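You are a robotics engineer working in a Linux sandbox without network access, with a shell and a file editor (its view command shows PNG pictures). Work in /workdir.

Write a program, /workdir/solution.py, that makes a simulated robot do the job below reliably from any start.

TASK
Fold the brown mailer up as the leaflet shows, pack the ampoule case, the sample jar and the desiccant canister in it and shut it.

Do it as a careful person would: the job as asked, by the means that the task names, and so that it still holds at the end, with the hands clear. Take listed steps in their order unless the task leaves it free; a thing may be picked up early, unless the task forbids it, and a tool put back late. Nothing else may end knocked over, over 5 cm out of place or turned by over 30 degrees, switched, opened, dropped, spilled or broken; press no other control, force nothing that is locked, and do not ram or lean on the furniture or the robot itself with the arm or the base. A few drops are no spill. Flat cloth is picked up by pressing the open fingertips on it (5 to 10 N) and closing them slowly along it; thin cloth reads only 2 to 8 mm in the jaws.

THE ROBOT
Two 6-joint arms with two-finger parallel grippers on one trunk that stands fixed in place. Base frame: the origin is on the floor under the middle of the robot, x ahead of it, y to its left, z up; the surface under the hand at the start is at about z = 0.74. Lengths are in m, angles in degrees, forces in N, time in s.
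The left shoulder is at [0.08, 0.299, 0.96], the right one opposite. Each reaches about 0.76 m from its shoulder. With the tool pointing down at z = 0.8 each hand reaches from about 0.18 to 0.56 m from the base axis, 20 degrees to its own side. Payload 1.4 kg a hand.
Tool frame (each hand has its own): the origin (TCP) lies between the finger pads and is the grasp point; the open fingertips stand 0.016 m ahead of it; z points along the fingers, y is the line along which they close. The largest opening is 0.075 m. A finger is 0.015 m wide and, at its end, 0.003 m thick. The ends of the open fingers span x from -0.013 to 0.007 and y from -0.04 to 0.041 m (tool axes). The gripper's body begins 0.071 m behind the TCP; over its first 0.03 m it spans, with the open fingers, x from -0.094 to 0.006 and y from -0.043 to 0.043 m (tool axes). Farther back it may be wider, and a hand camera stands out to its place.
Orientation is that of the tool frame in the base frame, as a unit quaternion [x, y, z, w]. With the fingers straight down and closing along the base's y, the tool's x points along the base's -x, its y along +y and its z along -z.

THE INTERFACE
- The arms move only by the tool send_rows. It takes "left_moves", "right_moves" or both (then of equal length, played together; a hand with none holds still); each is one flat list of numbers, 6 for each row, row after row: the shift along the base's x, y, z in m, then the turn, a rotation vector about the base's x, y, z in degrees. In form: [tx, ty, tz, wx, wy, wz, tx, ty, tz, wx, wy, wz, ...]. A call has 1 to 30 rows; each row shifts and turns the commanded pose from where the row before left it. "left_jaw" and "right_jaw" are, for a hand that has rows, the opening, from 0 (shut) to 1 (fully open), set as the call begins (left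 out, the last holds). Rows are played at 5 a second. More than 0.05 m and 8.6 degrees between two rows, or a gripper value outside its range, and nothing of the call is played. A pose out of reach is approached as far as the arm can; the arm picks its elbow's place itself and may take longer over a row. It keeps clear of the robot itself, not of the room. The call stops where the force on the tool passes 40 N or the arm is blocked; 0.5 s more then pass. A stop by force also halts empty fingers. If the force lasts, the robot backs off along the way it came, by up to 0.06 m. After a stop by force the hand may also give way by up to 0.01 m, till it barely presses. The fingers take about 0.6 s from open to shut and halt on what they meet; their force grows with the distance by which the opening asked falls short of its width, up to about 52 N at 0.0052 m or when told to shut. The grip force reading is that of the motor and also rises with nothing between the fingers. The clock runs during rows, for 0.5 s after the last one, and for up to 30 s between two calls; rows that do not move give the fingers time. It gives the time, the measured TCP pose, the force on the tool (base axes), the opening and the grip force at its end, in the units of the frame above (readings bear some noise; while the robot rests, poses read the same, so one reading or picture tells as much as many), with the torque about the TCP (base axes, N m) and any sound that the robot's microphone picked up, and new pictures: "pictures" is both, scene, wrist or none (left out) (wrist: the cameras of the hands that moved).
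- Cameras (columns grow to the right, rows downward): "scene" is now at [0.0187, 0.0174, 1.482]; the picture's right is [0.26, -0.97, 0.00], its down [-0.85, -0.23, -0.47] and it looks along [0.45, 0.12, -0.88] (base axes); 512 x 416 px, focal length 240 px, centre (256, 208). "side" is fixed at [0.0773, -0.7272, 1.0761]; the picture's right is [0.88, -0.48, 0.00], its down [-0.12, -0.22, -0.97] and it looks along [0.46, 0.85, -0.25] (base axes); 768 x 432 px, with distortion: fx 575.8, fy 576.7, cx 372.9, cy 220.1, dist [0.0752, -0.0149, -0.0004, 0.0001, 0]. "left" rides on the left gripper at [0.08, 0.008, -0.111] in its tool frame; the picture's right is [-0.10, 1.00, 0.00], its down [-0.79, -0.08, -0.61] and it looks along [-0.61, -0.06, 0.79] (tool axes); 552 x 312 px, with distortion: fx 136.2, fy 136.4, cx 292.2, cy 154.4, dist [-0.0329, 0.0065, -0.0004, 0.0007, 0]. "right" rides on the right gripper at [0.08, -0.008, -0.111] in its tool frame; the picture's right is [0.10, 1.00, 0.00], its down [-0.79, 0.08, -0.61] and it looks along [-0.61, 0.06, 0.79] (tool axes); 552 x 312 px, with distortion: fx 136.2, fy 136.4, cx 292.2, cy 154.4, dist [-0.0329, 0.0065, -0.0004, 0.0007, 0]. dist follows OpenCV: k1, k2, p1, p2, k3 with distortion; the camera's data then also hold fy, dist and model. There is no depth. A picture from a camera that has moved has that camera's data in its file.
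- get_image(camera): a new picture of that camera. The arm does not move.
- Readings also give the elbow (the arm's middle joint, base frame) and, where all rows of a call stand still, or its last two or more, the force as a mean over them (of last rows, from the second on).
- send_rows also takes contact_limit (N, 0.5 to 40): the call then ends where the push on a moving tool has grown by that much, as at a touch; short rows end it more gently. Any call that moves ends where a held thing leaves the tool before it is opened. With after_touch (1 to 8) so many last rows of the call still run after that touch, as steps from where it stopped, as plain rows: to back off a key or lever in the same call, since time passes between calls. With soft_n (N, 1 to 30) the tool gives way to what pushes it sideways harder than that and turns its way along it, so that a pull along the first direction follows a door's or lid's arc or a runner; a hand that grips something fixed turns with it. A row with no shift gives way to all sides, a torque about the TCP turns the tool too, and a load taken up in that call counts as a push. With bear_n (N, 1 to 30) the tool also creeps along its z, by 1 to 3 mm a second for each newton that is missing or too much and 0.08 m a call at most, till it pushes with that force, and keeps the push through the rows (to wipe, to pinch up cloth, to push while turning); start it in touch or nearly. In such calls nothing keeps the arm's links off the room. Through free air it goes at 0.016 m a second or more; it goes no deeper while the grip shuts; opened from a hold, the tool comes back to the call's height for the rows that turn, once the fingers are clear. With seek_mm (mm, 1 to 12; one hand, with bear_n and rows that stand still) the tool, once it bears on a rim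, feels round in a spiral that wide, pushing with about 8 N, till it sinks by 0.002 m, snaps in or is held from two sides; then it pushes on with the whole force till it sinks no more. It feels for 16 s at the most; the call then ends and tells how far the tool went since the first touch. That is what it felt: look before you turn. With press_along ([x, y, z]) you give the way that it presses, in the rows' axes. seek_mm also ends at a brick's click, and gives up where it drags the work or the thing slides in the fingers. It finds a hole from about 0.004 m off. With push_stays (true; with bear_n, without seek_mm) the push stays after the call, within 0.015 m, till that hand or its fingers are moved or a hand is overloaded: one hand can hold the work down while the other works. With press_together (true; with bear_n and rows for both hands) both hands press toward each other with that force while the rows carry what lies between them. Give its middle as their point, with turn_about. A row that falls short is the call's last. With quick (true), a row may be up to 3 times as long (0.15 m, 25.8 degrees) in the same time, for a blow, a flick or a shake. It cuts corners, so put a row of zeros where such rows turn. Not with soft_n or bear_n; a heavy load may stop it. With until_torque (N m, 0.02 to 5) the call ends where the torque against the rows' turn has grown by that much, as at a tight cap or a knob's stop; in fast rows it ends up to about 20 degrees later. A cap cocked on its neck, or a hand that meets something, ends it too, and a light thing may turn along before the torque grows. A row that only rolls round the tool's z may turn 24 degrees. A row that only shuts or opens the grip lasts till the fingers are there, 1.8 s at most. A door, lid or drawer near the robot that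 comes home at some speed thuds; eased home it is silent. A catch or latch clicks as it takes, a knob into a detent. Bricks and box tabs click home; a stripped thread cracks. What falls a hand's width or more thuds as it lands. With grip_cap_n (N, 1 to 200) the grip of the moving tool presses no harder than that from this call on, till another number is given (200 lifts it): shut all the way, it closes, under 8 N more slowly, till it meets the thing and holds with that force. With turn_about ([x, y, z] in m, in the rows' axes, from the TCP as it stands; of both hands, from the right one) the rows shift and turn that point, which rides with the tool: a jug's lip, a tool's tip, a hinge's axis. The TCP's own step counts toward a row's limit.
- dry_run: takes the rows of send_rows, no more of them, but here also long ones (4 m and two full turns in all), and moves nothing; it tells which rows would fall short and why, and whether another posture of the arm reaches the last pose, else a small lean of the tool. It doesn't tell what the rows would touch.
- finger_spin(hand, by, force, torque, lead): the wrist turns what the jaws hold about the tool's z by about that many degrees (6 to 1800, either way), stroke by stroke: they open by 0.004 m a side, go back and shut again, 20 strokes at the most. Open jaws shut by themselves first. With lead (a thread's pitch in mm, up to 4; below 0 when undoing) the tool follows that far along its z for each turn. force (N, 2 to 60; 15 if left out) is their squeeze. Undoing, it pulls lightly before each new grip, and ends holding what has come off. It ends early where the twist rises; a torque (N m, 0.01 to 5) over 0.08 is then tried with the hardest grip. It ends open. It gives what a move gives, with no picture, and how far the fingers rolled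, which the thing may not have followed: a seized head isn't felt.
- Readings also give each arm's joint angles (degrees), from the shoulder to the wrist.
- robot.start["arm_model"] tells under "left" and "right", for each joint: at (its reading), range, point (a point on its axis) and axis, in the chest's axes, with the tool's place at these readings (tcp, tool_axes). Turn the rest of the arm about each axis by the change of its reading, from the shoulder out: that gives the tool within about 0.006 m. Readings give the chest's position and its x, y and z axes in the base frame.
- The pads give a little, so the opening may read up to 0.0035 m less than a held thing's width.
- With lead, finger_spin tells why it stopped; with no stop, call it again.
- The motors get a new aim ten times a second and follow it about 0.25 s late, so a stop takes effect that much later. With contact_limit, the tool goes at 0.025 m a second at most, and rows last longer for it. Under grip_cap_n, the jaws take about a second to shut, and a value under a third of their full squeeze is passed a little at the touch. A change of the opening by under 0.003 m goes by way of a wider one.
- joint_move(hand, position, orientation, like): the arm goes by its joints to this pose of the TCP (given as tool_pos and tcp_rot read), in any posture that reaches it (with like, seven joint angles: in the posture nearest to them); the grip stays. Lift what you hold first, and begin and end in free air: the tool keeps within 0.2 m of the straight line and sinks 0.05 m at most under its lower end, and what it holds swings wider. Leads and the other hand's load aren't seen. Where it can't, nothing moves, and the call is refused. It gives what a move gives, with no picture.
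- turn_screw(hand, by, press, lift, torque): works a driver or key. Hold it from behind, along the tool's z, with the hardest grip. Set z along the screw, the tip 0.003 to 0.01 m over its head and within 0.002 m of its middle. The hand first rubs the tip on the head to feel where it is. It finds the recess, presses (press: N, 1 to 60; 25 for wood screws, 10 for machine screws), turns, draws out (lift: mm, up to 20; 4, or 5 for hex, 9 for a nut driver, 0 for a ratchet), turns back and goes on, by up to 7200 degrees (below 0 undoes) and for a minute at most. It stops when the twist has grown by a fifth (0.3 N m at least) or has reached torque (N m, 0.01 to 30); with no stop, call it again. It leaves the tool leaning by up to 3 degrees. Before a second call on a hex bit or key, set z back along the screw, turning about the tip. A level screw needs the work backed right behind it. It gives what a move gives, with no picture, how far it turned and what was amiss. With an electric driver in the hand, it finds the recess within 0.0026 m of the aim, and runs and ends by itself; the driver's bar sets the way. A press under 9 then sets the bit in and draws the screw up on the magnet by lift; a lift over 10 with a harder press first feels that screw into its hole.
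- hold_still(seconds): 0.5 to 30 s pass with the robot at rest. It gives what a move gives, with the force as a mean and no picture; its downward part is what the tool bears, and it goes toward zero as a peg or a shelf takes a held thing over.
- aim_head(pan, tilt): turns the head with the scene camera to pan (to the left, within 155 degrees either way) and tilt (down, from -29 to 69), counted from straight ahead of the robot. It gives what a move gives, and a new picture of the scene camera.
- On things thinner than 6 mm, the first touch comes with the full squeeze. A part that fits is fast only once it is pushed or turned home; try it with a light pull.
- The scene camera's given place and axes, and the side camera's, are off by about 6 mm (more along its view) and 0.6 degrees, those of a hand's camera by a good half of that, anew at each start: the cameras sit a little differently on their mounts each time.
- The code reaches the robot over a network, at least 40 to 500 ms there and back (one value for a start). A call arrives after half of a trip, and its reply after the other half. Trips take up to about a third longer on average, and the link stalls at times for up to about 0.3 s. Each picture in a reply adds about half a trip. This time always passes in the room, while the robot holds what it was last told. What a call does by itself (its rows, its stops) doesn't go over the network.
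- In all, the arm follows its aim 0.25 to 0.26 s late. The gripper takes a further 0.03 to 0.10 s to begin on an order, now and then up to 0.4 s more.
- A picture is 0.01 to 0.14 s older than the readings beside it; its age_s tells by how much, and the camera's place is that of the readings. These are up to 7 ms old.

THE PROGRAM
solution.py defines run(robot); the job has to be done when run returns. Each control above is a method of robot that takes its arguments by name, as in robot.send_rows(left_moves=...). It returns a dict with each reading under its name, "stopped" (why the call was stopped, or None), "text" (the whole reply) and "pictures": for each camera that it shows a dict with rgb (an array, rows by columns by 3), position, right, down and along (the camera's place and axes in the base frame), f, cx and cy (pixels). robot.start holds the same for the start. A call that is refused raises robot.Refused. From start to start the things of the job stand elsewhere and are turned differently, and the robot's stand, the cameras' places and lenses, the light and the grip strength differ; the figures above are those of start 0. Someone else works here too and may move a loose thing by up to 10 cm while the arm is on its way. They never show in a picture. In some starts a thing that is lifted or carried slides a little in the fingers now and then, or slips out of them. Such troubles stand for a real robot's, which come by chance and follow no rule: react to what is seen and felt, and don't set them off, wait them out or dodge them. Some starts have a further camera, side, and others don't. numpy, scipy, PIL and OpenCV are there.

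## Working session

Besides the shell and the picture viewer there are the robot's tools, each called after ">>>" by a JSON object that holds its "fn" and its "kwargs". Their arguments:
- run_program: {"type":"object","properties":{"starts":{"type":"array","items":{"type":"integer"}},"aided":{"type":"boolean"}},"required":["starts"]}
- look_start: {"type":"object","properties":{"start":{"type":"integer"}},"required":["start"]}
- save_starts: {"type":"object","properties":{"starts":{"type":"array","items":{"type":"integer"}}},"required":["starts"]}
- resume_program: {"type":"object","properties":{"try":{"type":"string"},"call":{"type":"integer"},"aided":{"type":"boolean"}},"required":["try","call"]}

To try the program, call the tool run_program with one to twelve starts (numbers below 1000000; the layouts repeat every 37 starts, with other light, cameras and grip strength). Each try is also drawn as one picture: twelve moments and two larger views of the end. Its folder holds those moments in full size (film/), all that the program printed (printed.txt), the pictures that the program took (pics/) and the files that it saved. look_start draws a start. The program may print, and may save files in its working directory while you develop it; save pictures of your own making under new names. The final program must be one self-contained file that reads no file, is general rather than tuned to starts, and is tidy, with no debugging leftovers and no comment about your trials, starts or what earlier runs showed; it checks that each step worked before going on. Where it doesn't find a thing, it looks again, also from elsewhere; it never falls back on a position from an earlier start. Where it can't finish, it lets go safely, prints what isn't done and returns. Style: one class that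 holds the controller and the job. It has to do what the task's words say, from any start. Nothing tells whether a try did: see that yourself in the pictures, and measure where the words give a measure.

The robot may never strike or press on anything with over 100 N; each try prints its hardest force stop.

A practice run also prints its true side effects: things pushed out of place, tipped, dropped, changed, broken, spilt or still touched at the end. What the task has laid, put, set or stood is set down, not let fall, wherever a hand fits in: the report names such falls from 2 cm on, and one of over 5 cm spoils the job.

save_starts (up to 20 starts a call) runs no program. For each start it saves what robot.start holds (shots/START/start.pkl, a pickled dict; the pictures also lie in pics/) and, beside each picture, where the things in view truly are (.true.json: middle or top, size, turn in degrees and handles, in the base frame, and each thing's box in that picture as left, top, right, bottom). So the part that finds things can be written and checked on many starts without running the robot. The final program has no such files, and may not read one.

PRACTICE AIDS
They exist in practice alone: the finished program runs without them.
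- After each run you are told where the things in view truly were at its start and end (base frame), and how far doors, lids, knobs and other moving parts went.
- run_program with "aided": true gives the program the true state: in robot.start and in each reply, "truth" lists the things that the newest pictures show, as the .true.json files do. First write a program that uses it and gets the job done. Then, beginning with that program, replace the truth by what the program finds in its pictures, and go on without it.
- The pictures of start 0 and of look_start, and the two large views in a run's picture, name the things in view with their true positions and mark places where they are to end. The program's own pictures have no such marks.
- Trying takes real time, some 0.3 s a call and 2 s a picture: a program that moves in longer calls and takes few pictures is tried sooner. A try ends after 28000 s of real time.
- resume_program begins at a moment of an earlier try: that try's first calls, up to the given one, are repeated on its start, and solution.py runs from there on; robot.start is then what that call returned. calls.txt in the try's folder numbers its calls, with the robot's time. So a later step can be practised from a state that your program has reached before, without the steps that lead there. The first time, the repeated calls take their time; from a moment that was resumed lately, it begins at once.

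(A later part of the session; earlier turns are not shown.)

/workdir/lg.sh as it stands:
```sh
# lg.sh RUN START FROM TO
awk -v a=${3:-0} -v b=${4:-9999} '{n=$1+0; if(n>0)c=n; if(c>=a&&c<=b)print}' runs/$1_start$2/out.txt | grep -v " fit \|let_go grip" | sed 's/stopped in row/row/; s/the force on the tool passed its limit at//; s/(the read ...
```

```bash
cd /workdir; W=200 sh lg.sh 077 50 185 300 | sed 's/ jar=[^ ]*//; s/ can=[^ ]*//; s/ cas=[^ ]*//' | grep -v "hold_floor\|leave_floor" | head -110
```

```text
185 fold_ear L -153,-29,49 e-1,1,0 F1,0,-1 
187 fold_ear L -165,110,47 e0,-2,2 F0,0,0 
188 fold_ear L -129,78,19 e-6,1,-4 F2,-1,0 back=88 Lbe=-16
189 fold_ear/bend L -119,37,24 e1,-6,-5 F0,-1,2 back=87 Lbe=39
190 fold_ear/bend L -97,26,31 e0,0,-1 F1,0,0 Lbe=79
191 fold_ear/bend L -76,32,32 e-2,2,1 F2,1,-1 back=80 Lbe=117
192 fold_ear/bend L -65,51,31 e-5,9,2 F2,2,0 back=60 Lbe=154
194 fold_ear L -112,33,33 e-2,2,2 F1,1,-1 back=70 Lbe=90
195 fold_ear L -152,31,52 e-2,-1,1 F2,2,-1 
197 SEE 416,56,-90 err -2,-1,0 Lfe=90(92) Lbe=89(90) front=81(82) back=70(70) lid=-49 s:296/308/339 l:202/206/286 r:215/219/284 2.8s 
-- the right side call 197 t=526 cpu=70
202 square_ear R 92,-33,35 e2,0,1 F0,0,-1 g34 
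203 square_ear/pinch grip 2.1 Rfe=89
204 square_ear R 91,-26,29 e1,1,1 F0,-1,-1 g2 front=92 Rfe=90
205 square_ear R 90,-28,31 e0,0,2 F0,0,-1 g2 front=90
206 leave_ear grip 24.1 Rfe=88
209 square_ear R 93,35,40 e3,-1,2 F0,0,0 g34 
210 STOP square_ear/pinch row 1 (left hand):  40 N 
210 square_ear/pinch grip 1.8 Rbe=89 M=419,56,-91/0
!! Setback with the right side: row 1 (left hand):  40 N 
211 let_go L -40,-4,5 e-1,0,0 F0,0,0 M=419,57,-91/0
213 let_go/release L -43,-7,45 e-4,-3,-5 F1,0,1 M=420,57,-91/0
214 let_go R 91,35,41 e0,0,0 F0,0,0 g2 
217 close_sides/stand_by L -176,-2,123 e-6,-3,-7 F1,-3,6 R 171,-1,127 e1,0,-3 F0,0,1 g18 front=91
219 settle r 0,0,-1 l 0,0,0 
222 SEE 417,56,-91 err -3,-1,0 Rout=1(0) front=91(91) back=70(70) s:292/300/335 l:244/252/338 r:198/240/334 1.8s 
-- the right side call 222 t=564 cpu=72
227 square_ear R 91,-29,30 e1,-1,0 F0,0,1 g34 
228 square_ear/pinch grip 2.1 Rfe=89 M=420,56,-91/0
229 square_ear R 91,-27,27 e1,0,-1 F0,-1,-1 g2 front=92 Rfe=90
230 square_ear R 90,-28,29 e0,0,-1 F0,0,0 g2 front=90
231 leave_ear grip 24.0 Rfe=88
234 square_ear R 92,35,39 e2,0,1 F0,0,0 g34 
235 square_ear/pinch grip 2.2 Lout=1 Rbe=90
236 square_ear R 90,21,28 e0,-2,0 F0,1,-2 g2 back=92
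237 square_ear R 92,23,28 e2,-1,-1 F0,0,0 g2 back=90
240 crease_side R 114,24,19 e1,1,0 F0,0,-2 g2 back=92 Rbe=89 Rfe=87 Rout=55 M=426,20,-93/55
241 crease_side R 89,24,29 e-1,0,0 F0,-1,-1 g2 back=90 Rbe=87 Rout=26 M=427,59,-93/0
242 leave_ear grip 23.9 
244 SEE 425,58,-93 err -2,-1,0 Rout=26(26) front=88(90) back=90(90) s:281/298/333 l:278/283/399 r:160/167/287 2.0s 
-- the left side call 244 t=611 cpu=75
248 square_ear/fly L -91,-31,75 e-1,-3,-3 F0,0,1 g34 Lout=0
249 square_ear L -91,-31,29 e-1,-2,-1 F0,0,0 g34 
250 square_ear/pinch grip 2.1 Lfe=90 M=428,59,-94/0
251 square_ear L -91,-29,27 e-1,-2,-1 F0,0,-1 g2 front=92
252 square_ear L -90,-30,29 e0,-2,-1 F0,1,-1 g2 front=90
253 leave_ear grip 23.9 
254 leave_ear/release L -89,-29,80 e1,-1,0 F0,0,0 g24 Rbe=88
256 square_ear L -92,23,29 e-2,-1,0 F0,0,0 g34 
257 square_ear/pinch grip 2.3 
258 square_ear L -90,21,28 e0,-1,0 F0,1,-3 g2 back=92
259 square_ear L -92,22,29 e-2,-2,-1 F0,0,0 g2 back=90
262 crease_side L -114,24,19 e0,1,0 F0,-1,-2 g2 back=92 Lbe=88 Lout=54 M=436,96,-91/54
263 crease_side L -90,25,30 e0,1,0 F0,0,-1 g2 back=90 Lout=26 M=435,57,-91/0
264 leave_ear grip 24.2 
266 close_sides/stand_by L -170,-11,128 e0,-1,-2 F0,0,1 g24 R 177,10,130 e0,-1,0 F0,0,-1 front=91
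266 SEE 432,57,-91 err -3,0,0 Lout=26(26) front=90(91) back=90(90) s:279/300/327 l:193/199/351 r:230/245/352 1.5s 
-- locking the right side call 266 t=658 cpu=78
271 roll_side R 99,1,97 e-2,1,-1 F-1,0,1 Rbe=89 Rfe=89 Rinn=5 Rout=84 Rrim=6
272 roll_side R 101,1,93 e-3,1,3 F0,0,0 g19 Rbe=90 Rfe=90 Rout=89
273 roll_side R 109,0,86 e-3,0,2 F-1,0,-1 g38 Rfe=89 Rrim=5
274 roll_side R 113,0,83 e-3,0,2 F-1,0,-1 g56 Rfe=90 Rout=90 Rrim=6
275 roll_side R 69,-2,45 e0,-2,-3 F-1,0,-2 g56 Rinn=10 Rrim=87
276 roll_side R 70,-1,27 e-1,-1,-1 F0,0,-2 g50 Rinn=25 Rrim=99
278 roll_side R 77,-1,20 e1,-1,1 F0,1,-3 g35 Rinn=46
280 squeeze_side R 80,1,15 e-2,1,4 F0,0,-1 g37 Lbe=87 Rinn=51
281 squeeze_side R 79,2,10 e-3,2,3 F1,0,-1 g37 Rinn=52
282 squeeze_side grip 8.8 Rinn=111 Rrim=69
283 squeeze_side grip 8.6 
284 squeeze_side R 91,1,7 e1,1,3 F3,0,-23 g9 Rinn=109 Rrim=71
285 squeeze_side R 89,1,10 e0,1,3 F0,0,-1 g9 Rrim=72
286 squeeze_side grip 29.7 Rrim=70
290 lock_side/press R 88,-2,60 e-2,-2,-3 F1,-1,-21 Rinn=108
292 look_at_side/stand_by L -169,-4,129 e1,-1,-1 F0,0,0 R 172,1,126 e0,-1,-4 F0,0,1 front=91 Lout=25
292 SEE 433,55,-91 err -3,-1,0 Rout=90(90) Rrim=83(70) Rinn=92(108) front=90(91) back=90(90) s:324/348/376 l:216/248/373 r:186/243/350 4.2s 
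-- locking the right side call 292 t=722 cpu=83
297 roll_side R 66,-4,60 e0,-4,-1 F-4,1,-1 g75 Rbe=91 Rinn=64 Rrim=58
298 roll_side R 74,-6,37 e5,-6,-10 F-1,-1,0 g56 Rfe=89 Rinn=63 Rout=77 Rrim=57
299 roll_side R 71,-5,26 e1,-5,-2 F0,0,-2 g49 Rinn=83 Rout=84 Rrim=50
```

```bash
cd /workdir; W=170 sh lg.sh 077 50 300 370 | sed 's/ jar=[^ ]*//; s/ can=[^ ]*//; s/ cas=[^ ]*//' | grep -v "hold_floor\|leave_floor" | head -40; for s in 39 41 43 44 45 46 47 48 51; do echo "## $s"; grep -E "squeeze_side|lock_side|heard|roll_side.*g(3[0-9]|4[0-9]|50) " runs/077_start$s/out.txt | sed 's/ jar=[^ ]*//; s/ can=[^ ]*//; s/ cas=[^ ]*//; s/squeeze_side/sq/; s/ [LR][fb]e=[^ ]*//g; s/ M=[^ ]*//; s/ F[-0-9,]*//; s/roll_side/ro/' | grep -v "grip 29\|grip 30" | awk '{$1="";printf "%s |",$0} END{print ""}' | cut -c1-1000; done
```

```text
301 roll_side R 81,-4,14 e4,-4,-5 F0,0,0 g42 Rbe=90 Rout=88 Rrim=69
303 squeeze_side R 82,-3,9 e0,-3,-2 F1,0,0 g36 Rinn=86 Rrim=70
304 squeeze_side grip 8.5 Rfe=90 Rinn=112 Rout=90 Rrim=68
305 squeeze_side grip 8.5 
306 squeeze_side R 90,-4,7 e0,-4,3 F3,1,-23 g8 Rinn=111 Rrim=69
307 squeeze_side R 90,-3,9 e0,-3,3 F0,1,-2 g8 
308 squeeze_side grip 29.5 Rfe=89 Rinn=94 Rout=89 Rrim=70
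309 roll_side/release R 89,-5,75 e-1,-5,-2 F1,0,1 g29 Rbe=89 Rfe=88 Rinn=63 Rout=52 Rrim=54
312 lock_side/press R 98,-5,57 e8,-5,-6 F0,-1,-21 Rfe=87 Rinn=64 Rout=51 Rrim=56 M=436,55,-91/7
313 lock_side/release R 90,-2,90 e0,-2,-3 F0,0,1 Rbe=88 M=436,56,-91/0
314 look_at_side/stand_by L -171,-3,130 e-1,-1,0 F0,0,0 R 172,0,126 e0,-2,-4 F0,0,1 back=89 front=91
314 SEE 434,56,-91 err -2,0,0 Rout=51(51) Rrim=57(56) Rinn=58(64) front=91(91) back=89(89) s:272/298/327 l:210/240/357 r:178/221/331 4.8s 
-- locking the right side call 314 t=780 cpu=89
319 roll_side R 67,-1,60 e2,-1,0 F-3,0,0 g75 Rbe=91 Rfe=90 Rinn=63 Rout=90 Rrim=55
320 roll_side R 74,-4,39 e6,-4,-8 F-2,0,-1 g56 Rfe=89 Rout=78
321 roll_side R 72,-4,24 e1,-4,-4 F0,0,-1 g50 Rbe=90 Rinn=80 Rout=84 Rrim=53
323 roll_side R 79,-5,13 e3,-5,-6 F1,0,1 g37 Rbe=89 Rinn=88 Rout=88 Rrim=64
325 squeeze_side R 80,-2,12 e-2,-2,1 F0,0,-1 g36 Rinn=85 Rrim=67
326 squeeze_side grip 8.7 Rbe=90 Rfe=90 Rinn=112 Rout=90 Rrim=68
327 squeeze_side grip 8.7 
328 squeeze_side R 92,-5,5 e2,-5,1 F3,1,-22 g9 Rinn=111 Rrim=69
329 squeeze_side R 90,-4,9 e1,-4,5 F-1,2,-3 g9 Rinn=110 Rrim=70
330 squeeze_side grip 29.3 Rinn=109 Rrim=69
334 lock_side/press R 89,-3,60 e-1,-3,-3 F1,0,-21 Rinn=108
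335 lock_side/release R 91,-4,89 e1,-4,-4 F0,0,1 Rinn=109
336 look_at_side/stand_by L -170,-4,130 e0,-1,0 F0,0,0 R 174,1,127 e3,-2,-3 F0,0,1 back=89
336 SEE 435,55,-91 err -2,0,0 Rout=90(90) Rrim=83(70) Rinn=92(109) front=90(90) back=90(89) s:326/350/376 l:208/245/372 r:185/230/340 4.3s 
-- locking the right side call 336 t=840 cpu=94
341 roll_side R 66,-3,61 e1,-3,0 F-5,2,-1 g75 Rbe=91 Rinn=66 Rrim=58
342 roll_side R 74,-6,38 e5,-6,-10 F-2,0,0 g56 Rfe=89 Rinn=64 Rout=77 Rrim=56
343 roll_side R 72,-4,23 e1,-4,-5 F0,0,-1 g50 Rbe=89 Rinn=88 Rout=83 Rrim=45
345 roll_side R 79,-4,14 e2,-4,-5 F1,0,0 g37 Rout=88 Rrim=65
347 squeeze_side R 82,-3,11 e1,-3,0 F0,0,0 g36 Rinn=87 Rrim=69
348 squeeze_side grip 8.6 Rbe=90 Rfe=90 Rinn=110 Rout=90 Rrim=70
349 squeeze_side grip 8.6 back=89
350 squeeze_side R 90,-3,7 e0,-3,3 F3,1,-23 g8 Rinn=109 Rrim=71
351 squeeze_side R 88,-4,9 e-1,-4,2 F0,1,-2 g8 
352 squeeze_side grip 29.6 Rrim=70
356 lock_side/press R 89,-1,61 e-1,-1,-2 F1,0,-22 Rinn=108
357 lock_side/release R 90,-4,90 e0,-4,-3 F0,0,1 Rinn=109
## 39
 ro R 108,0,87 e-4,0,3 g38 Rinn=5 | ro R 70,0,26 e-1,0,-1 g50 Rinn=25 Rrim=99 | ro R 75,1,20 e-1,1,1 g37 Rinn=44 | sq R 79,3,16 e-3,3,5 g35 Rinn=50 | sq R 78,3,9 e-4,3,4 g35 Rinn=53 | sq grip 9.0 Rinn=111 Rrim=69 | sq grip 8.7 Rrim=70 | heard: click, click | sq R 91,4,6 e2,4,2 g9 Rinn=100 Rrim=81 | sq R 88,2,3 e-2,2,-3 g9 | ro L -112,-2,85 e0,-2,1 g38 Linn=4 Lout=88 Lrim=5 | ro L -71,-2,29 e0,-2,1 g50 Linn=23 Lrim=100 | ro L -78,-2,21 e-2,-2,2 g35 Linn=46 Lrim=99 | sq L -80,-1,15 e2,-1,4 g35 Linn=51 | sq L -80,0,8 e2,0,1 g36 Linn=53 | sq L -80,0,8 e2,0,-2 g36 | sq grip 8.7 Linn=111 Lrim=69 | sq grip 8.7 | sq L -92,0,7 e-3,0,3 g9 Linn=110 Lrim=70 | sq L -91,0,9 e-1,0,2 g9 | heard: click, click | lock_side/press L -94,-3,61 e-4,-3,-2 front=90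 Linn=99 Lrim=80 | lock_side/release L -92,-4,91 e-2,-4,-2 front=89 Linn=94 Lrim=87 |
## 41
 ro R 110,0,88 e-2,0,3 g38 Rinn=4 Rout=88 Rrim=5 | ro R 70,-2,28 e-1,-2,1 g50 Rinn=24 Rrim=99 | ro R 76,-1,22 e-1,-1,3 g37 Rinn=44 | sq R 78,1,17 e-4,1,6 g36 Rinn=50 | sq R 79,0,9 e-3,0,4 g36 Rinn=54 | sq grip 8.4 Rinn=111 Rrim=70 | sq grip 9.0 Rinn=110 | heard: click, click | sq R 91,-1,5 e1,-1,1 g9 Rinn=100 Rrim=80 | sq R 88,-2,5 e-1,-2,0 g9 | ro L -110,-2,85 e2,-2,1 g38 Linn=4 Lrim=5 | ro L -69,-2,30 e2,-2,2 g50 Linn=21 Lrim=99 | ro L -74,-1,21 e2,-1,1 g37 Linn=43 | sq L -78,0,15 e4,0,4 g35 Linn=51 | sq L -78,-1,9 e4,-1,2 g35 Linn=54 | sq grip 8.5 Linn=111 Lrim=69 | sq grip 8.5 | sq L -90,-1,7 e0,-1,3 g8 Linn=108 Lrim=72 | sq L -88,0,8 e2,0,1 g8 Linn=106 Lrim=74 | ro/release L -86,-1,78 e4,-1,1 g30 Lrim=78 | heard: click, click | lock_side/press L -89,-5,61 e1,-5,-2 Linn=99 Lrim=81 |
## 43
 ro R 109,0,85 e-3,0,0 g38 | ro R 72,1,27 e2,1,-1 g49 Rinn=27 Rrim=99 | ro R 77,2,20 e1,2,1 g38 Rinn=44 | sq R 79,4,17 e-3,4,6 g36 Rinn=50 | sq R 79,5,8 e-3,5,4 g36 Rinn=53 | sq R 80,5,9 e-2,5,2 g36 | sq grip 8.4 Rinn=111 Rrim=69 | sq grip 8.4 | sq R 92,5,8 e2,5,4 g8 Rinn=110 Rrim=70 | sq R 90,3,9 e0,3,0 g8 | heard: click, click | lock_side/press R 89,2,63 e-1,2,0 Rinn=99 Rrim=81 | ro L -108,-1,83 e4,-1,-2 g38 Linn=4 Lout=90 | ro L -70,-3,24 e1,-3,-3 g50 Linn=29 Lrim=99 | ro L -75,-2,18 e1,-2,-1 g38 Linn=45 | sq L -79,0,13 e2,0,2 g36 Linn=53 | sq grip 9.1 Linn=111 Lrim=69 | sq grip 9.0 | STOP sq stopped in row 8 (left hand): the force on the tool passed its limit at 40 N (the readings are from after the stop); the commanded pose is now the measured one | heard: click, click | sq R 40,2,6 e-2,2,0 back=89 Linn=98 Lrim=83 | sq L -92,-1,3 e-2,-1,-1 g9 | sq L -92,-1,3 e-2,-1,-1 g9 | sq L -89,-1,4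 e0,-1,2 g9 | ro/release L -93,-2,67 e-4,-2,-6 g30 Rinn=98 |
## 44
 ro R 107,0,89 e-5,0,4 g38 Rinn=5 Rout=89 Rrim=6 | ro R 68,-2,26 e-3,-2,-1 g50 Rinn=26 Rrim=99 | ro R 75,-1,20 e-2,-1,1 g37 Rinn=45 | sq R 78,1,15 e-3,1,4 g36 Rinn=52 | sq R 77,1,11 e-4,1,5 g36 Rinn=53 | sq grip 16.7 Rinn=99 Rrim=72 | sq grip 8.5 Rinn=109 Rrim=71 | sq grip 9.4 | heard: click, click | sq R 89,0,4 e-1,0,0 g10 back=89 Rinn=98 Rrim=82 | sq R 88,0,5 e-2,0,0 g9 | ro L -110,-3,86 e2,-3,1 g38 Lrim=5 | ro L -69,-4,27 e2,-4,0 g50 Linn=27 Lrim=99 | ro L -76,-3,19 e0,-3,0 g37 Linn=47 | sq L -80,-2,14 e2,-2,3 g39 Linn=53 Lrim=98 | sq L -79,0,8 e3,0,0 g36 Linn=55 | sq L -79,0,9 e3,0,-3 g36 | sq grip 8.5 Linn=110 Lrim=70 | sq grip 8.5 | sq L -92,0,9 e-2,0,5 g8 Linn=108 Lrim=72 | sq L -88,-1,9 e1,-1,0 g8 | heard: click, click | lock_side/press L -96,-2,63 e-6,-2,0 Linn=99 Lrim=80 | lock_side/release L -91,-3,92 e-1,-3,-1 Linn=95 Lrim=84 |
## 45
 ro R 107,1,88 e-5,1,3 g38 Rout=89 Rrim=6 | ro R 69,-1,29 e-2,-1,2 g50 Rinn=24 Rrim=99 | ro R 74,0,22 e-2,0,2 g37 Rinn=44 | sq R 77,2,16 e-4,2,5 g35 Lout=25 Rinn=50 | sq R 78,2,9 e-4,2,4 g35 Rinn=54 | sq grip 8.7 Rinn=111 Rrim=69 | sq grip 8.7 | heard: click, click | sq R 90,1,5 e0,1,1 g9 back=89 Rinn=100 Rrim=81 | sq R 88,1,4 e-2,1,-1 g9 | ro L -108,-4,81 e4,-4,-3 g38 Lout=90 | ro L -69,-3,23 e1,-3,-5 g50 Linn=30 Lrim=99 | ro L -76,-3,16 e0,-3,-3 g37 Linn=48 | sq L -78,-2,12 e3,-2,1 g36 Linn=53 | sq grip 8.7 Linn=111 Lrim=69 | sq grip 9.1 | STOP sq stopped in row 8 (left hand): the force on the tool passed its limit at 40 N (the readings are from after the stop); the commanded pose is now the measured one | heard: click, click | sq R 37,0,7 e-5,0,1 Linn=98 Lrim=83 | sq L -92,-3,3 e-2,-3,-1 g9 | sq L -92,-3,3 e-2,-3,-1 g9 | sq L -89,-2,5 e1,-2,2 g9 |
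## 46
 ro R 109,0,85 e-3,0,1 g38 Rinn=4 Rrim=5 | ro R 70,0,28 e0,0,1 g50 Rinn=25 Rrim=99 | ro R 77,1,20 e1,1,1 g38 Rinn=44 | sq R 80,3,17 e-2,3,6 g36 Rinn=50 | sq R 80,3,5 e-2,3,0 g36 Rinn=53 | sq R 80,3,5 e-2,3,-6 g36 Rinn=54 | sq grip 8.9 Rinn=111 Rrim=69 | sq grip 8.9 | sq R 93,3,7 e3,3,3 g9 Rinn=109 Rrim=71 | sq R 90,1,4 e0,1,-3 g9 Rrim=72 | heard: click, click | lock_side/press R 88,0,64 e-2,0,1 Rinn=93 Rrim=87 | ro L -108,-4,85 e4,-4,1 g38 Lout=89 Lrim=5 | ro L -70,-2,29 e1,-2,1 g50 Linn=22 Lrim=100 | ro L -75,-1,20 e1,-1,1 g38 Linn=44 | sq L -79,0,15 e3,0,4 g36 Linn=52 Lrim=99 | sq L -79,1,5 e3,1,-3 g36 Linn=54 | sq L -79,1,6 e3,1,-8 g36 | sq grip 8.4 Linn=111 Lrim=69 | sq grip 8.4 | sq L -92,0,6 e-3,0,2 g8 Linn=107 Lrim=74 | sq L -89,0,6 e1,0,0 g8 Linn=105 Lrim=75 | ro/release L -88,-2,74 e2,-2,-2 g30 Linn=101 Lrim=78 | heard: click, click | lock_side/press L -89,-2,61 e1,-2,-2 Linn=97 Lrim=83 | lock_side/release L -87,-3,88 e3,-3,-5 Linn=96 |
## 47
 ro R 109,1,88 e-3,1,3 g38 Rrim=6 | ro R 71,-1,28 e0,-1,0 g49 Rinn=25 Rrim=99 | ro R 78,0,20 e1,0,1 g38 Rinn=44 | sq R 80,1,15 e-2,1,4 g36 Rinn=51 | sq R 79,3,11 e-3,3,4 g36 Rinn=52 | sq grip 8.6 Rinn=111 Rrim=69 | sq grip 8.5 | sq R 93,2,8 e4,2,4 g8 Rinn=109 Rrim=71 | sq R 89,1,9 e0,1,1 g8 Rinn=108 Rrim=72 | heard: click, click | lock_side/press R 90,-1,64 e0,-1,1 Rinn=99 Rrim=81 | ro L -109,-3,85 e2,-3,1 g38 | ro L -70,-5,26 e1,-5,-1 g49 Linn=27 Lrim=99 | ro L -76,-4,20 e0,-4,1 g37 Linn=45 | sq L -79,-2,14 e3,-2,3 g36 Linn=52 | sq L -79,-1,8 e3,-1,0 g36 Linn=53 | sq L -79,-1,9 e3,-1,-2 g36 | sq grip 8.7 Linn=111 Lrim=69 | sq grip 8.7 | sq L -92,-3,6 e-2,-3,2 g9 Linn=109 Lrim=72 | sq L -89,-1,10 e0,-1,4 g9 Linn=108 | heard: click, click | lock_side/press L -93,-1,62 e-3,-1,-1 Linn=99 Lrim=81 | lock_side/release L -91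,-4,91 e-1,-4,-2 front=90 |
## 48
 ro R 109,-1,88 e-3,-1,3 g38 Rout=89 | ro R 72,-1,26 e1,-1,-1 g49 Rinn=26 Rrim=99 | ro R 78,0,21 e1,0,2 g37 Rinn=44 | sq R 80,2,15 e-1,2,4 g36 Rinn=51 | sq R 81,2,9 e-1,2,2 g36 Rinn=54 | sq grip 14.3 Rinn=104 Rrim=70 | sq grip 8.4 Rinn=110 | sq grip 8.4 | sq R 93,-1,6 e3,-1,2 g8 | sq R 91,0,8 e1,0,2 g8 | lock_side/press R 89,-1,63 e-1,-1,0 Rinn=108 Rrim=70 | lock_side/release R 91,-2,87 e1,-2,-6 Rinn=109 | ro R 73,-4,22 e2,-4,-5 g50 Rinn=79 Rout=84 Rrim=55 | ro R 79,-4,14 e3,-4,-5 g37 Rinn=88 Rout=88 Rrim=65 | sq R 82,-1,12 e0,-1,1 g36 Rinn=86 Rrim=68 | sq grip 8.8 Rinn=111 Rout=90 Rrim=69 | sq grip 8.8 | sq R 92,-3,8 e3,-3,4 g9 | sq R 91,-3,10 e1,-3,2 g9 | ro/release R 89,-3,76 e-1,-3,-2 g30 Rinn=63 Rout=52 Rrim=55 | lock_side/press R 90,-3,61 e0,-3,-2 Rinn=64 Rout=51 Rrim=56 | lock_side/release R 92,-2,89 e2,-2,-4 | ro R 73,-4,21 e2,-4,-6 g49 Rinn=79 Rout=84 Rrim=55 | ro R 79,-3,14 e3,-3,-5 g38 Rinn=88 Rout=87 Rrim=62 | sq R 81,-1,11 e-1,-1,0 g36 Rinn=86 Rout=88 Rrim=66 | sq grip 8.9
## 51
 ro R 108,1,87 e-3,1,2 g38 | ro R 70,2,28 e-1,2,1 g49 Rinn=24 Rrim=99 | ro R 76,2,22 e0,2,3 g36 Lrim=0 Rinn=44 Rrim=100 | sq R 79,5,18 e-3,5,7 g36 Rinn=49 Rrim=99 | sq R 79,3,6 e-2,3,1 g36 Rinn=54 | sq R 79,4,7 e-3,4,-3 g36 Rout=89 Rrim=98 | sq grip 8.9 Rinn=111 Rout=90 Rrim=69 | sq grip 8.9 | heard: click, click | sq R 92,2,6 e2,2,2 g9 Rinn=99 Rrim=81 | sq R 89,1,8 e-1,1,1 g9 | ro L -108,-2,86 e4,-2,1 g38 Lrim=5 | ro L -70,-3,29 e1,-3,1 g50 Linn=23 Lrim=100 | ro L -76,-4,20 e0,-4,1 g38 Linn=44 Lrim=99 | sq L -79,-2,15 e2,-2,4 g36 Linn=51 | sq L -79,0,7 e3,0,-1 g36 Linn=53 | sq L -78,-1,8 e4,-1,-4 g36 | sq grip 8.6 Linn=111 Lrim=69 | sq grip 8.6 | sq L -91,-2,7 e-1,-2,3 g9 Linn=109 Lrim=71 Rrim=82 | sq L -89,-1,8 e1,-1,2 g9 | heard: click, click | lock_side/press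 L -87,-5,61 e3,-5,-2 Linn=98 Lrim=81 |
```

```bash
cd /workdir; ls; wc -l p?.py; cat mk.sh; cat p0.py
```

```text
__pycache__
box.py
cal.pkl
col.py
core.py
dev.py
e1.py
e2.py
e3.py
e4.py
e5.py
e6.py
ears.py
ed.py
exp.py
expA.py
fit0.py
geo.py
id1.py
id2.py
id3.py
job.py
kin.py
lab.py
lg.sh
mk.sh
mock.py
mont.py
mont2.py
old
out.txt
p0.py
p1.py
p2.py
p3.py
p4.py
p5.py
p6.py
pics
plot.py
runs
s1.pkl
s2.pkl
s3.pkl
s4.pkl
shots
solution.py
st
start0
steps.py
t1.py
t10.py
t11.py
t12.py
t13.py
t14.py
t15.py
t16.py
t17.py
t18.py
t19.py
t2.py
t20.py
t21.py
t22.py
t23.py
t24.py
t25.py
t26.py
t27.py
t28.py
t29.py
t3.py
t30.py
t31.py
t32.py
t4.py
t5.py
t6.py
t7.py
t8.py
t9.py
tr.py
v
  306 p0.py
  285 p1.py
  110 p2.py
   79 p3.py
  254 p4.py
  260 p5.py
  551 p6.py
 1845 total
cd /workdir; cat p0.py p1.py p2.py p3.py p4.py p5.py p6.py > job.py
"""Fold a roll-end mailer, pack it and shut it.  Lengths are in mm, angles in degrees, forces in N."""
import itertools
import re

import cv2
import numpy as np
from scipy.ndimage import map_coordinates
from scipy.spatial.distance import cdist
from scipy.spatial.transform import Rotation

inv, norm = np.linalg.inv, np.linalg.norm
TABLE = 740.0
FREE = np.zeros(3)                                            # no force

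# ---------------------------------------------------------------- geometry


def rot(vector):
    return cv2.Rodrigues(np.radians(np.asarray(vector, float)))[0]


def rotvec(matrix):
    return Rotation.from_matrix(matrix[:3, :3]).as_rotvec(degrees=True)


def pose(position=(0, 0, 0), matrix=np.eye(3)):
    out = np.eye(4)
    out[:3, :3], out[:3, 3] = matrix, position
    return out


def nudge(six):
    return pose(six[:3], rot(six[3:]))


def about(point, vector):
    matrix = rot(vector)
    return pose(point - matrix @ point, matrix)


def apply(frame, points):
    return np.asarray(points, float) @ frame[:3, :3].T + frame[:3, 3]


def shifted(frame, shift):
    return pose(frame[:3, 3] + shift, frame[:3, :3])


def on_table(place):
    """The frame at (x, y, yaw)."""
    return pose((place[0], place[1], TABLE), rot((0, 0, place[2])))


def way(frame, force=(0, 0, 0)):
    """A frame as a waypoint."""
    return frame[:3, 3], frame[:3, :3], force


def blend(a, b, t):
    return pose(a[:3, 3] + t * (b[:3, 3] - a[:3, 3]), rot(t * rotvec(b @ inv(a))) @ a[:3, :3])


def wrap(angle):
    return (angle + 180) % 360 - 180


def cosd(angle):
    return np.cos(np.radians(angle))


def sind(angle):
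    return np.sin(np.radians(angle))


def atand(y, x):
    return np.degrees(np.arctan2(y, x))


def ramp(value, low, high):
    return np.clip((value - low) / (high - low), 0, 1)


def attitude(heading, pitch=0, lean=0):
    """Hand whose camera looks along heading; pitch swings its tip ahead, lean swings it to the left."""
    return rot((0, 0, heading)) @ rot((lean, 0, 0)) @ rot((0, 180 - pitch, 0))


def project(picture, points):
    """Pixels of points given in the camera's frame."""
    depth = np.maximum(points[..., 2], 1e-3)
    a, b = points[..., 0] / depth, points[..., 1] / depth
    if 'dist' in picture:
        k1, k2, p1, p2, k3 = picture['dist']
        r = np.minimum(a * a + b * b, 8)
        s = 1 + r * (k1 + r * (k2 + r * k3))
        a, b = a * s + 2 * p1 * a * b + p2 * (r + 2 * a * a), b * s + p1 * (r + 2 * b * b) + 2 * p2 * a * b
    return np.stack([picture['f'] * a + picture['cx'], picture.get('fy', picture['f']) * b + picture['cy']], -1)


def sample(image, pixels, outside=np.nan):
    return map_coordinates(image, [pixels[..., 1], pixels[..., 0]], order=1, cval=outside)


# ---------------------------------------------------------------- the arms

HANDS = ('left', 'right')
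SIDE, OTHER = {'left': 1, 'right': -1}, {'left': 'right', 'right': 'left'}
TIP = pose((1, -0.7, 16))                                     # middle of the fingertips in the tool frame
UPPER, FORE, FORE_BEND = 264.0, np.hypot(245, 60), atand(60, 245)
STIFFNESS = np.radians([80, 70, 80, 16, 16, 10]) * 1000       # N mm per degree
FRICTION = np.array([0.3, 0.72, 0.52, 0.48, 0.52, 0.45])      # degrees by which each joint trails
FLEX = 0.09                                                   # give of the links, as a share of the joints'
MOST_GIVE = 140                                               # a hand that trails by more counts as blocked
LOWEST, HIGHEST = np.array([-148, -88, 2, -88, 2, -118]), np.array([173, 118, 175, 88, 178, 118])
# A finger's outline as its camera sees it: height along the tool, thickness, slanted edge.
FINGER = np.array([[12, 6, 0, -6, -12, -20, -28, -36, -44],
                   [3.22, 4.19, 5.25, 6.31, 7.55, 10.74, 14.08, 17.43, 20.77],
                   [-7.28, -12.69, -17.86, -21.71, -25.56, -30.65, -35.86, -41.87, -47.39]]).T
# Points on the outline of the shut fingers, from their tips.
SHUT = np.array([(x, s * np.interp(-z, -FINGER[:, 0], FINGER[:, 1]), z - 16) for z in range(16, -45, -2) for s in (1, -1)
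                 for x in (5, np.interp(-z, -FINGER[:, 0], FINGER[:, 2]) - 1)])


def forward(hand, angles):
    """Tool pose, and a point on and the direction of each joint's axis."""
    s = SIDE[hand]
    points = np.array([[60, 300 * s, 920], [80, 300 * s, 960], [80, 300 * s, 1224], [325, 300 * s, 1284],
                       [399, 300 * s, 1284], [399, 300 * s, 1284]], float)
    axes = np.array([[0, 0, -s], [0, 1, 0], [0, 1, 0], [0, 1, 0], [0, 0, s], [-s, 0, 0]], float)
    frame = np.eye(4)
    for i, angle in enumerate(angles - np.array([0, 0, 90, 0, 90, 0])):
        step = about(points[i], axes[i] * angle)
        points[i], axes[i] = apply(frame, points[i]), frame[:3, :3] @ axes[i]
        frame = frame @ step
    return frame @ pose((565.4, 300 * s, 1240), rot((0, 90, 0))), points, axes


def inverse(hand, tool):
    """Joint angles for a tool pose, and how much reach is left."""
    s, x, z = SIDE[hand], tool[:3, 0], tool[:3, 2]
    wrist = tool[:3, 3] - 166.4 * z - 44 * x - (60, 300 * s, 960)
    azimuth = atand(wrist[1], wrist[0])
    out, across = np.array([cosd(azimuth), sind(azimuth), 0]), np.array([-sind(azimuth), cosd(azimuth), 0])
    link = z - across * (z @ across)
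    link /= norm(link)
    down = np.cross(across, link)
    r, h = (wrist - 74 * link) @ out - 20, (wrist - 74 * link)[2]
    span = min(np.hypot(r, h), UPPER + FORE - 4)
    rise = atand(h, r) + np.degrees(np.arccos(np.clip((UPPER ** 2 + span ** 2 - FORE ** 2) / (2 * UPPER * span), -1, 1)))
    q2 = 90 - rise
    q3 = 90 + FORE_BEND - q2 - atand(h - UPPER * sind(rise), r - UPPER * cosd(rise))
    q4 = wrap(90 - atand(link[2], link @ out) - q2 - q3)
    q5 = 90 + s * np.degrees(np.arcsin(z @ across))
    q6 = -s * atand(np.cross(down, x) @ z, down @ x)
    return np.array([-s * azimuth, q2, q3, q4, q5, q6]), UPPER + FORE - np.hypot(r, h)


def arm_spheres(hand, angles, gap=0):
    """Centres and radii of spheres that cover the hand and the arm."""
    def chain(a, b, count):
        return list(np.linspace(a, b, count))

    tool, joints, axes = forward(hand, angles)
    parts = chain((-44, 0, -112, 35), (-44, 0, -200, 35), 4) + chain((0, 0, -125, 10), (60, 8 * SIDE[hand], -122, 10), 4)
    for s in (1, -1):
        parts += chain((0, s * (gap / 2 + 1), 10, 7), (-22, s * (gap / 2 + 8), -52, 24), 5)
        parts += chain((-14, 26 * s, -88, 22), (-76, 26 * s, -88, 22), 3)
    parts = np.array(parts + [(88, 8 * SIDE[hand], -121, 20)])
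    parts[:, :3] = apply(tool, parts[:, :3])
    links = ([joints[4] + 52 * SIDE[hand] * axes[4]] + chain(joints[4], joints[3], 3) + chain(joints[3], joints[2], 6)
             + chain(joints[2], joints[1], 6))
    return np.vstack([parts, np.c_[links, [40] * len(links)]])


def stretch(hand, places):
    """How far places lie from the upright axis of an arm's shoulder."""
    return np.hypot(places[..., 0] - 60, places[..., 1] - 300 * SIDE[hand])


def bearing(hand, place):
    return atand(place[1] - 300 * SIDE[hand], place[0] - 60)


def apart(a, b):
    """The room between two sets of spheres."""
    return (cdist(a[:, :3], b[:, :3]) - a[:, 3:] - b[:, 3]).min()


# The plate on which the arms stand.
PLATE_MIDDLE, PLATE_HALF = np.array([45, 0, 817]), np.array([122, 425, 30])

# ---------------------------------------------------------------- the mailer
# Its frame: origin under the middle of the floor, u along its length, v toward the lid, z up.

CARD = 3.0
MIDDLE = np.array([0, 55, 0])                                 # of the flat blank
SPOTS = [(0, -80), (0, 245)] + [(s * u, v) for s in (1, -1) for u, v in   # where it may be pressed
                                ((185, 0), (122, 0), (70, -80), (55, 20), (112, 80), (50, 140), (100, 175), (50, 238))]
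WALLS = ('front', 'back')
LINE = 30                                                     # the u at which the front and back walls are worked
SPRING = 1.15                                                 # N mm that each mm of a crease bears


def make_panels():
    """name: (parent, point on its crease, crease direction, anticlockwise outline) in the flat blank."""
    def both(half):
        return half + [(-u, v) for u, v in half[::-1] if u]

    panels = {'floor': (None, None, None, both([(93.3, -54), (93.3, 54)])),
              'front': ('floor', (0, -54), (-1, 0), both([(0, -101.5), (7, -104.4), (10, -111.3), (90, -111.3), (90, -54)])),
              'back': ('floor', (0, 54), (1, 0), both([(90, 54), (90, 112.2)])),
              'lid': ('back', (0, 112.2), (1, 0), both([(82, 112.2), (82, 216.8)])),
              'tuck': ('lid', (0, 216.8), (1, 0), both([(77, 216.8), (77, 250), (72, 262.5), (59, 268)]))}
    ear = [(90, 56.5), (135, 57), (138, 60), (138, 94), (118, 108.5), (90, 109.5)]
    wing = [(82, 113), (96, 118), (110, 130), (121, 146), (130, 165), (130, 193), (82, 209)]
    inner = [(158, -51), (213.5, -48.5), (213.5, -38), (216.5, -36), (216.5, -20), (213.5, -18)]
    for hand, s in (('left', -1), ('right', 1)):
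        for name, parent, outline in (
                ('front ear', 'front', [(u, -v) for u, v in ear[:1] + ear[:0:-1]]), ('back ear', 'back', ear),
                ('wing', 'lid', wing), ('outer', 'floor', [(93.3, -56), (151.3, -54.5), (151.3, 54.5), (93.3, 56)]),
                ('rim', hand + ' outer', [(151.3, -51.5), (158, -51), (158, 51), (151.3, 51.5)]),
                ('inner', hand + ' rim', inner + [(u, -v) for u, v in inner[::-1]])):
            panels[hand + ' ' + name] = (parent, (s * outline[0][0], 0), (0, -s), [(s * u, v) for u, v in outline[::s]])
    return panels


PANELS = make_panels()
NAMES = list(PANELS)


def radius_of(name, points):
    """How far points of the flat blank lie from a panel's crease."""
    _, point, (a, b), _ = PANELS[name]
    return (np.asarray(points) - point) @ (-b, a)


LENGTH = {name: np.ptp(np.array(outline)[abs(radius_of(name, outline)) < 0.1] @ axis)
          for name, (parent, _, axis, outline) in PANELS.items() if parent}


def make_blank():
    """A map of which panel lies where, points along the panels' edges, and which creases carry which panel."""
    chart = np.full((800, 900), -1, np.int16)
    edges, carried = [], np.eye(len(NAMES), dtype=bool)
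    for k, (parent, _, _, outline) in enumerate(PANELS.values()):
        outline = np.array(outline, float)
        cv2.fillPoly(chart, [np.round((outline + (225, 120)) * 2).astype(np.int32)], k)
        if parent:
            carried[k] |= carried[NAMES.index(parent)]
        for a, b in zip(outline, np.roll(outline, -1, 0)):
            length = norm(b - a)
            along = (b - a) / length
            edges += [[k, *(a + t * along), along[1], -along[0]]
                      for t in np.linspace(2.5, length - 2.5, max(int(length / 5), 1)) if length > 6]
    return chart, np.array(edges), carried


CHART, EDGES, CARRIED = make_blank()
CORNERS = np.array([(u, v, CARD / 2, 1) for _, _, _, outline in PANELS.values() for u, v in outline])
CORNER_PANEL = np.array([k for k, (_, _, _, outline) in enumerate(PANELS.values()) for _ in outline])


def panel_frames(box, angles):
    """Where each panel's part of the flat blank has gone."""
    frames = [box]
    for (parent, point, axis, _), angle in zip(list(PANELS.values())[1:], angles):
        frames.append(frames[NAMES.index(parent)] @ about(np.r_[point, CARD / 2], np.r_[axis, 0] * angle))
    return np.array(frames)


def panel_at(points):
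    """The number of the panel at each of these points of the flat blank, or -1."""
    cell = np.clip(np.round((points[..., :2] + (225, 120)) * 2), 0, (899, 799)).astype(int)
    return CHART[cell[..., 1], cell[..., 0]]


def hinge_at(point, outward, rising=(0, 0, 1)):
    """A frame on a crease: x runs out along the unfolded panel, y the way it is folded."""
    return pose(point, np.array([outward, rising, np.cross(outward, rising)], float).T)


def around(hinge, angle, radius, matrix, back=0, push=0, grip=0):
    """A waypoint behind a panel at that angle, pushing it on, and toward its crease with grip."""
    frame = hinge @ pose(matrix=rot((0, 0, angle)))
    return apply(frame, (radius, -back, 0)), matrix, frame[:3, :3] @ (-grip, push, 0)


def leaning(lean):
    """A hand beside the mailer that lies across; its fingers lean toward the front wall."""
    return attitude(180, 0, lean)


def on_line(v, z, lean):
    return (LINE, v, z), leaning(lean)


def first_hit(frames, eye, points):
    """For rays from the eye through points: where they first meet card, as a share of the way to the point."""
    best = np.full(len(points), np.inf)
    for k, frame in enumerate(inv(frames)):
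        a, ray = apply(frame, eye), (points - eye) @ frame[:3, :3].T
        t = (CARD / 2 - a[2]) / np.where(abs(ray[:, 2]) < 1e-6, 1e-6, ray[:, 2])
        best = np.where((panel_at(a + t[:, None] * ray) == k) & (t > 0), np.minimum(best, t), best)
    return best
```

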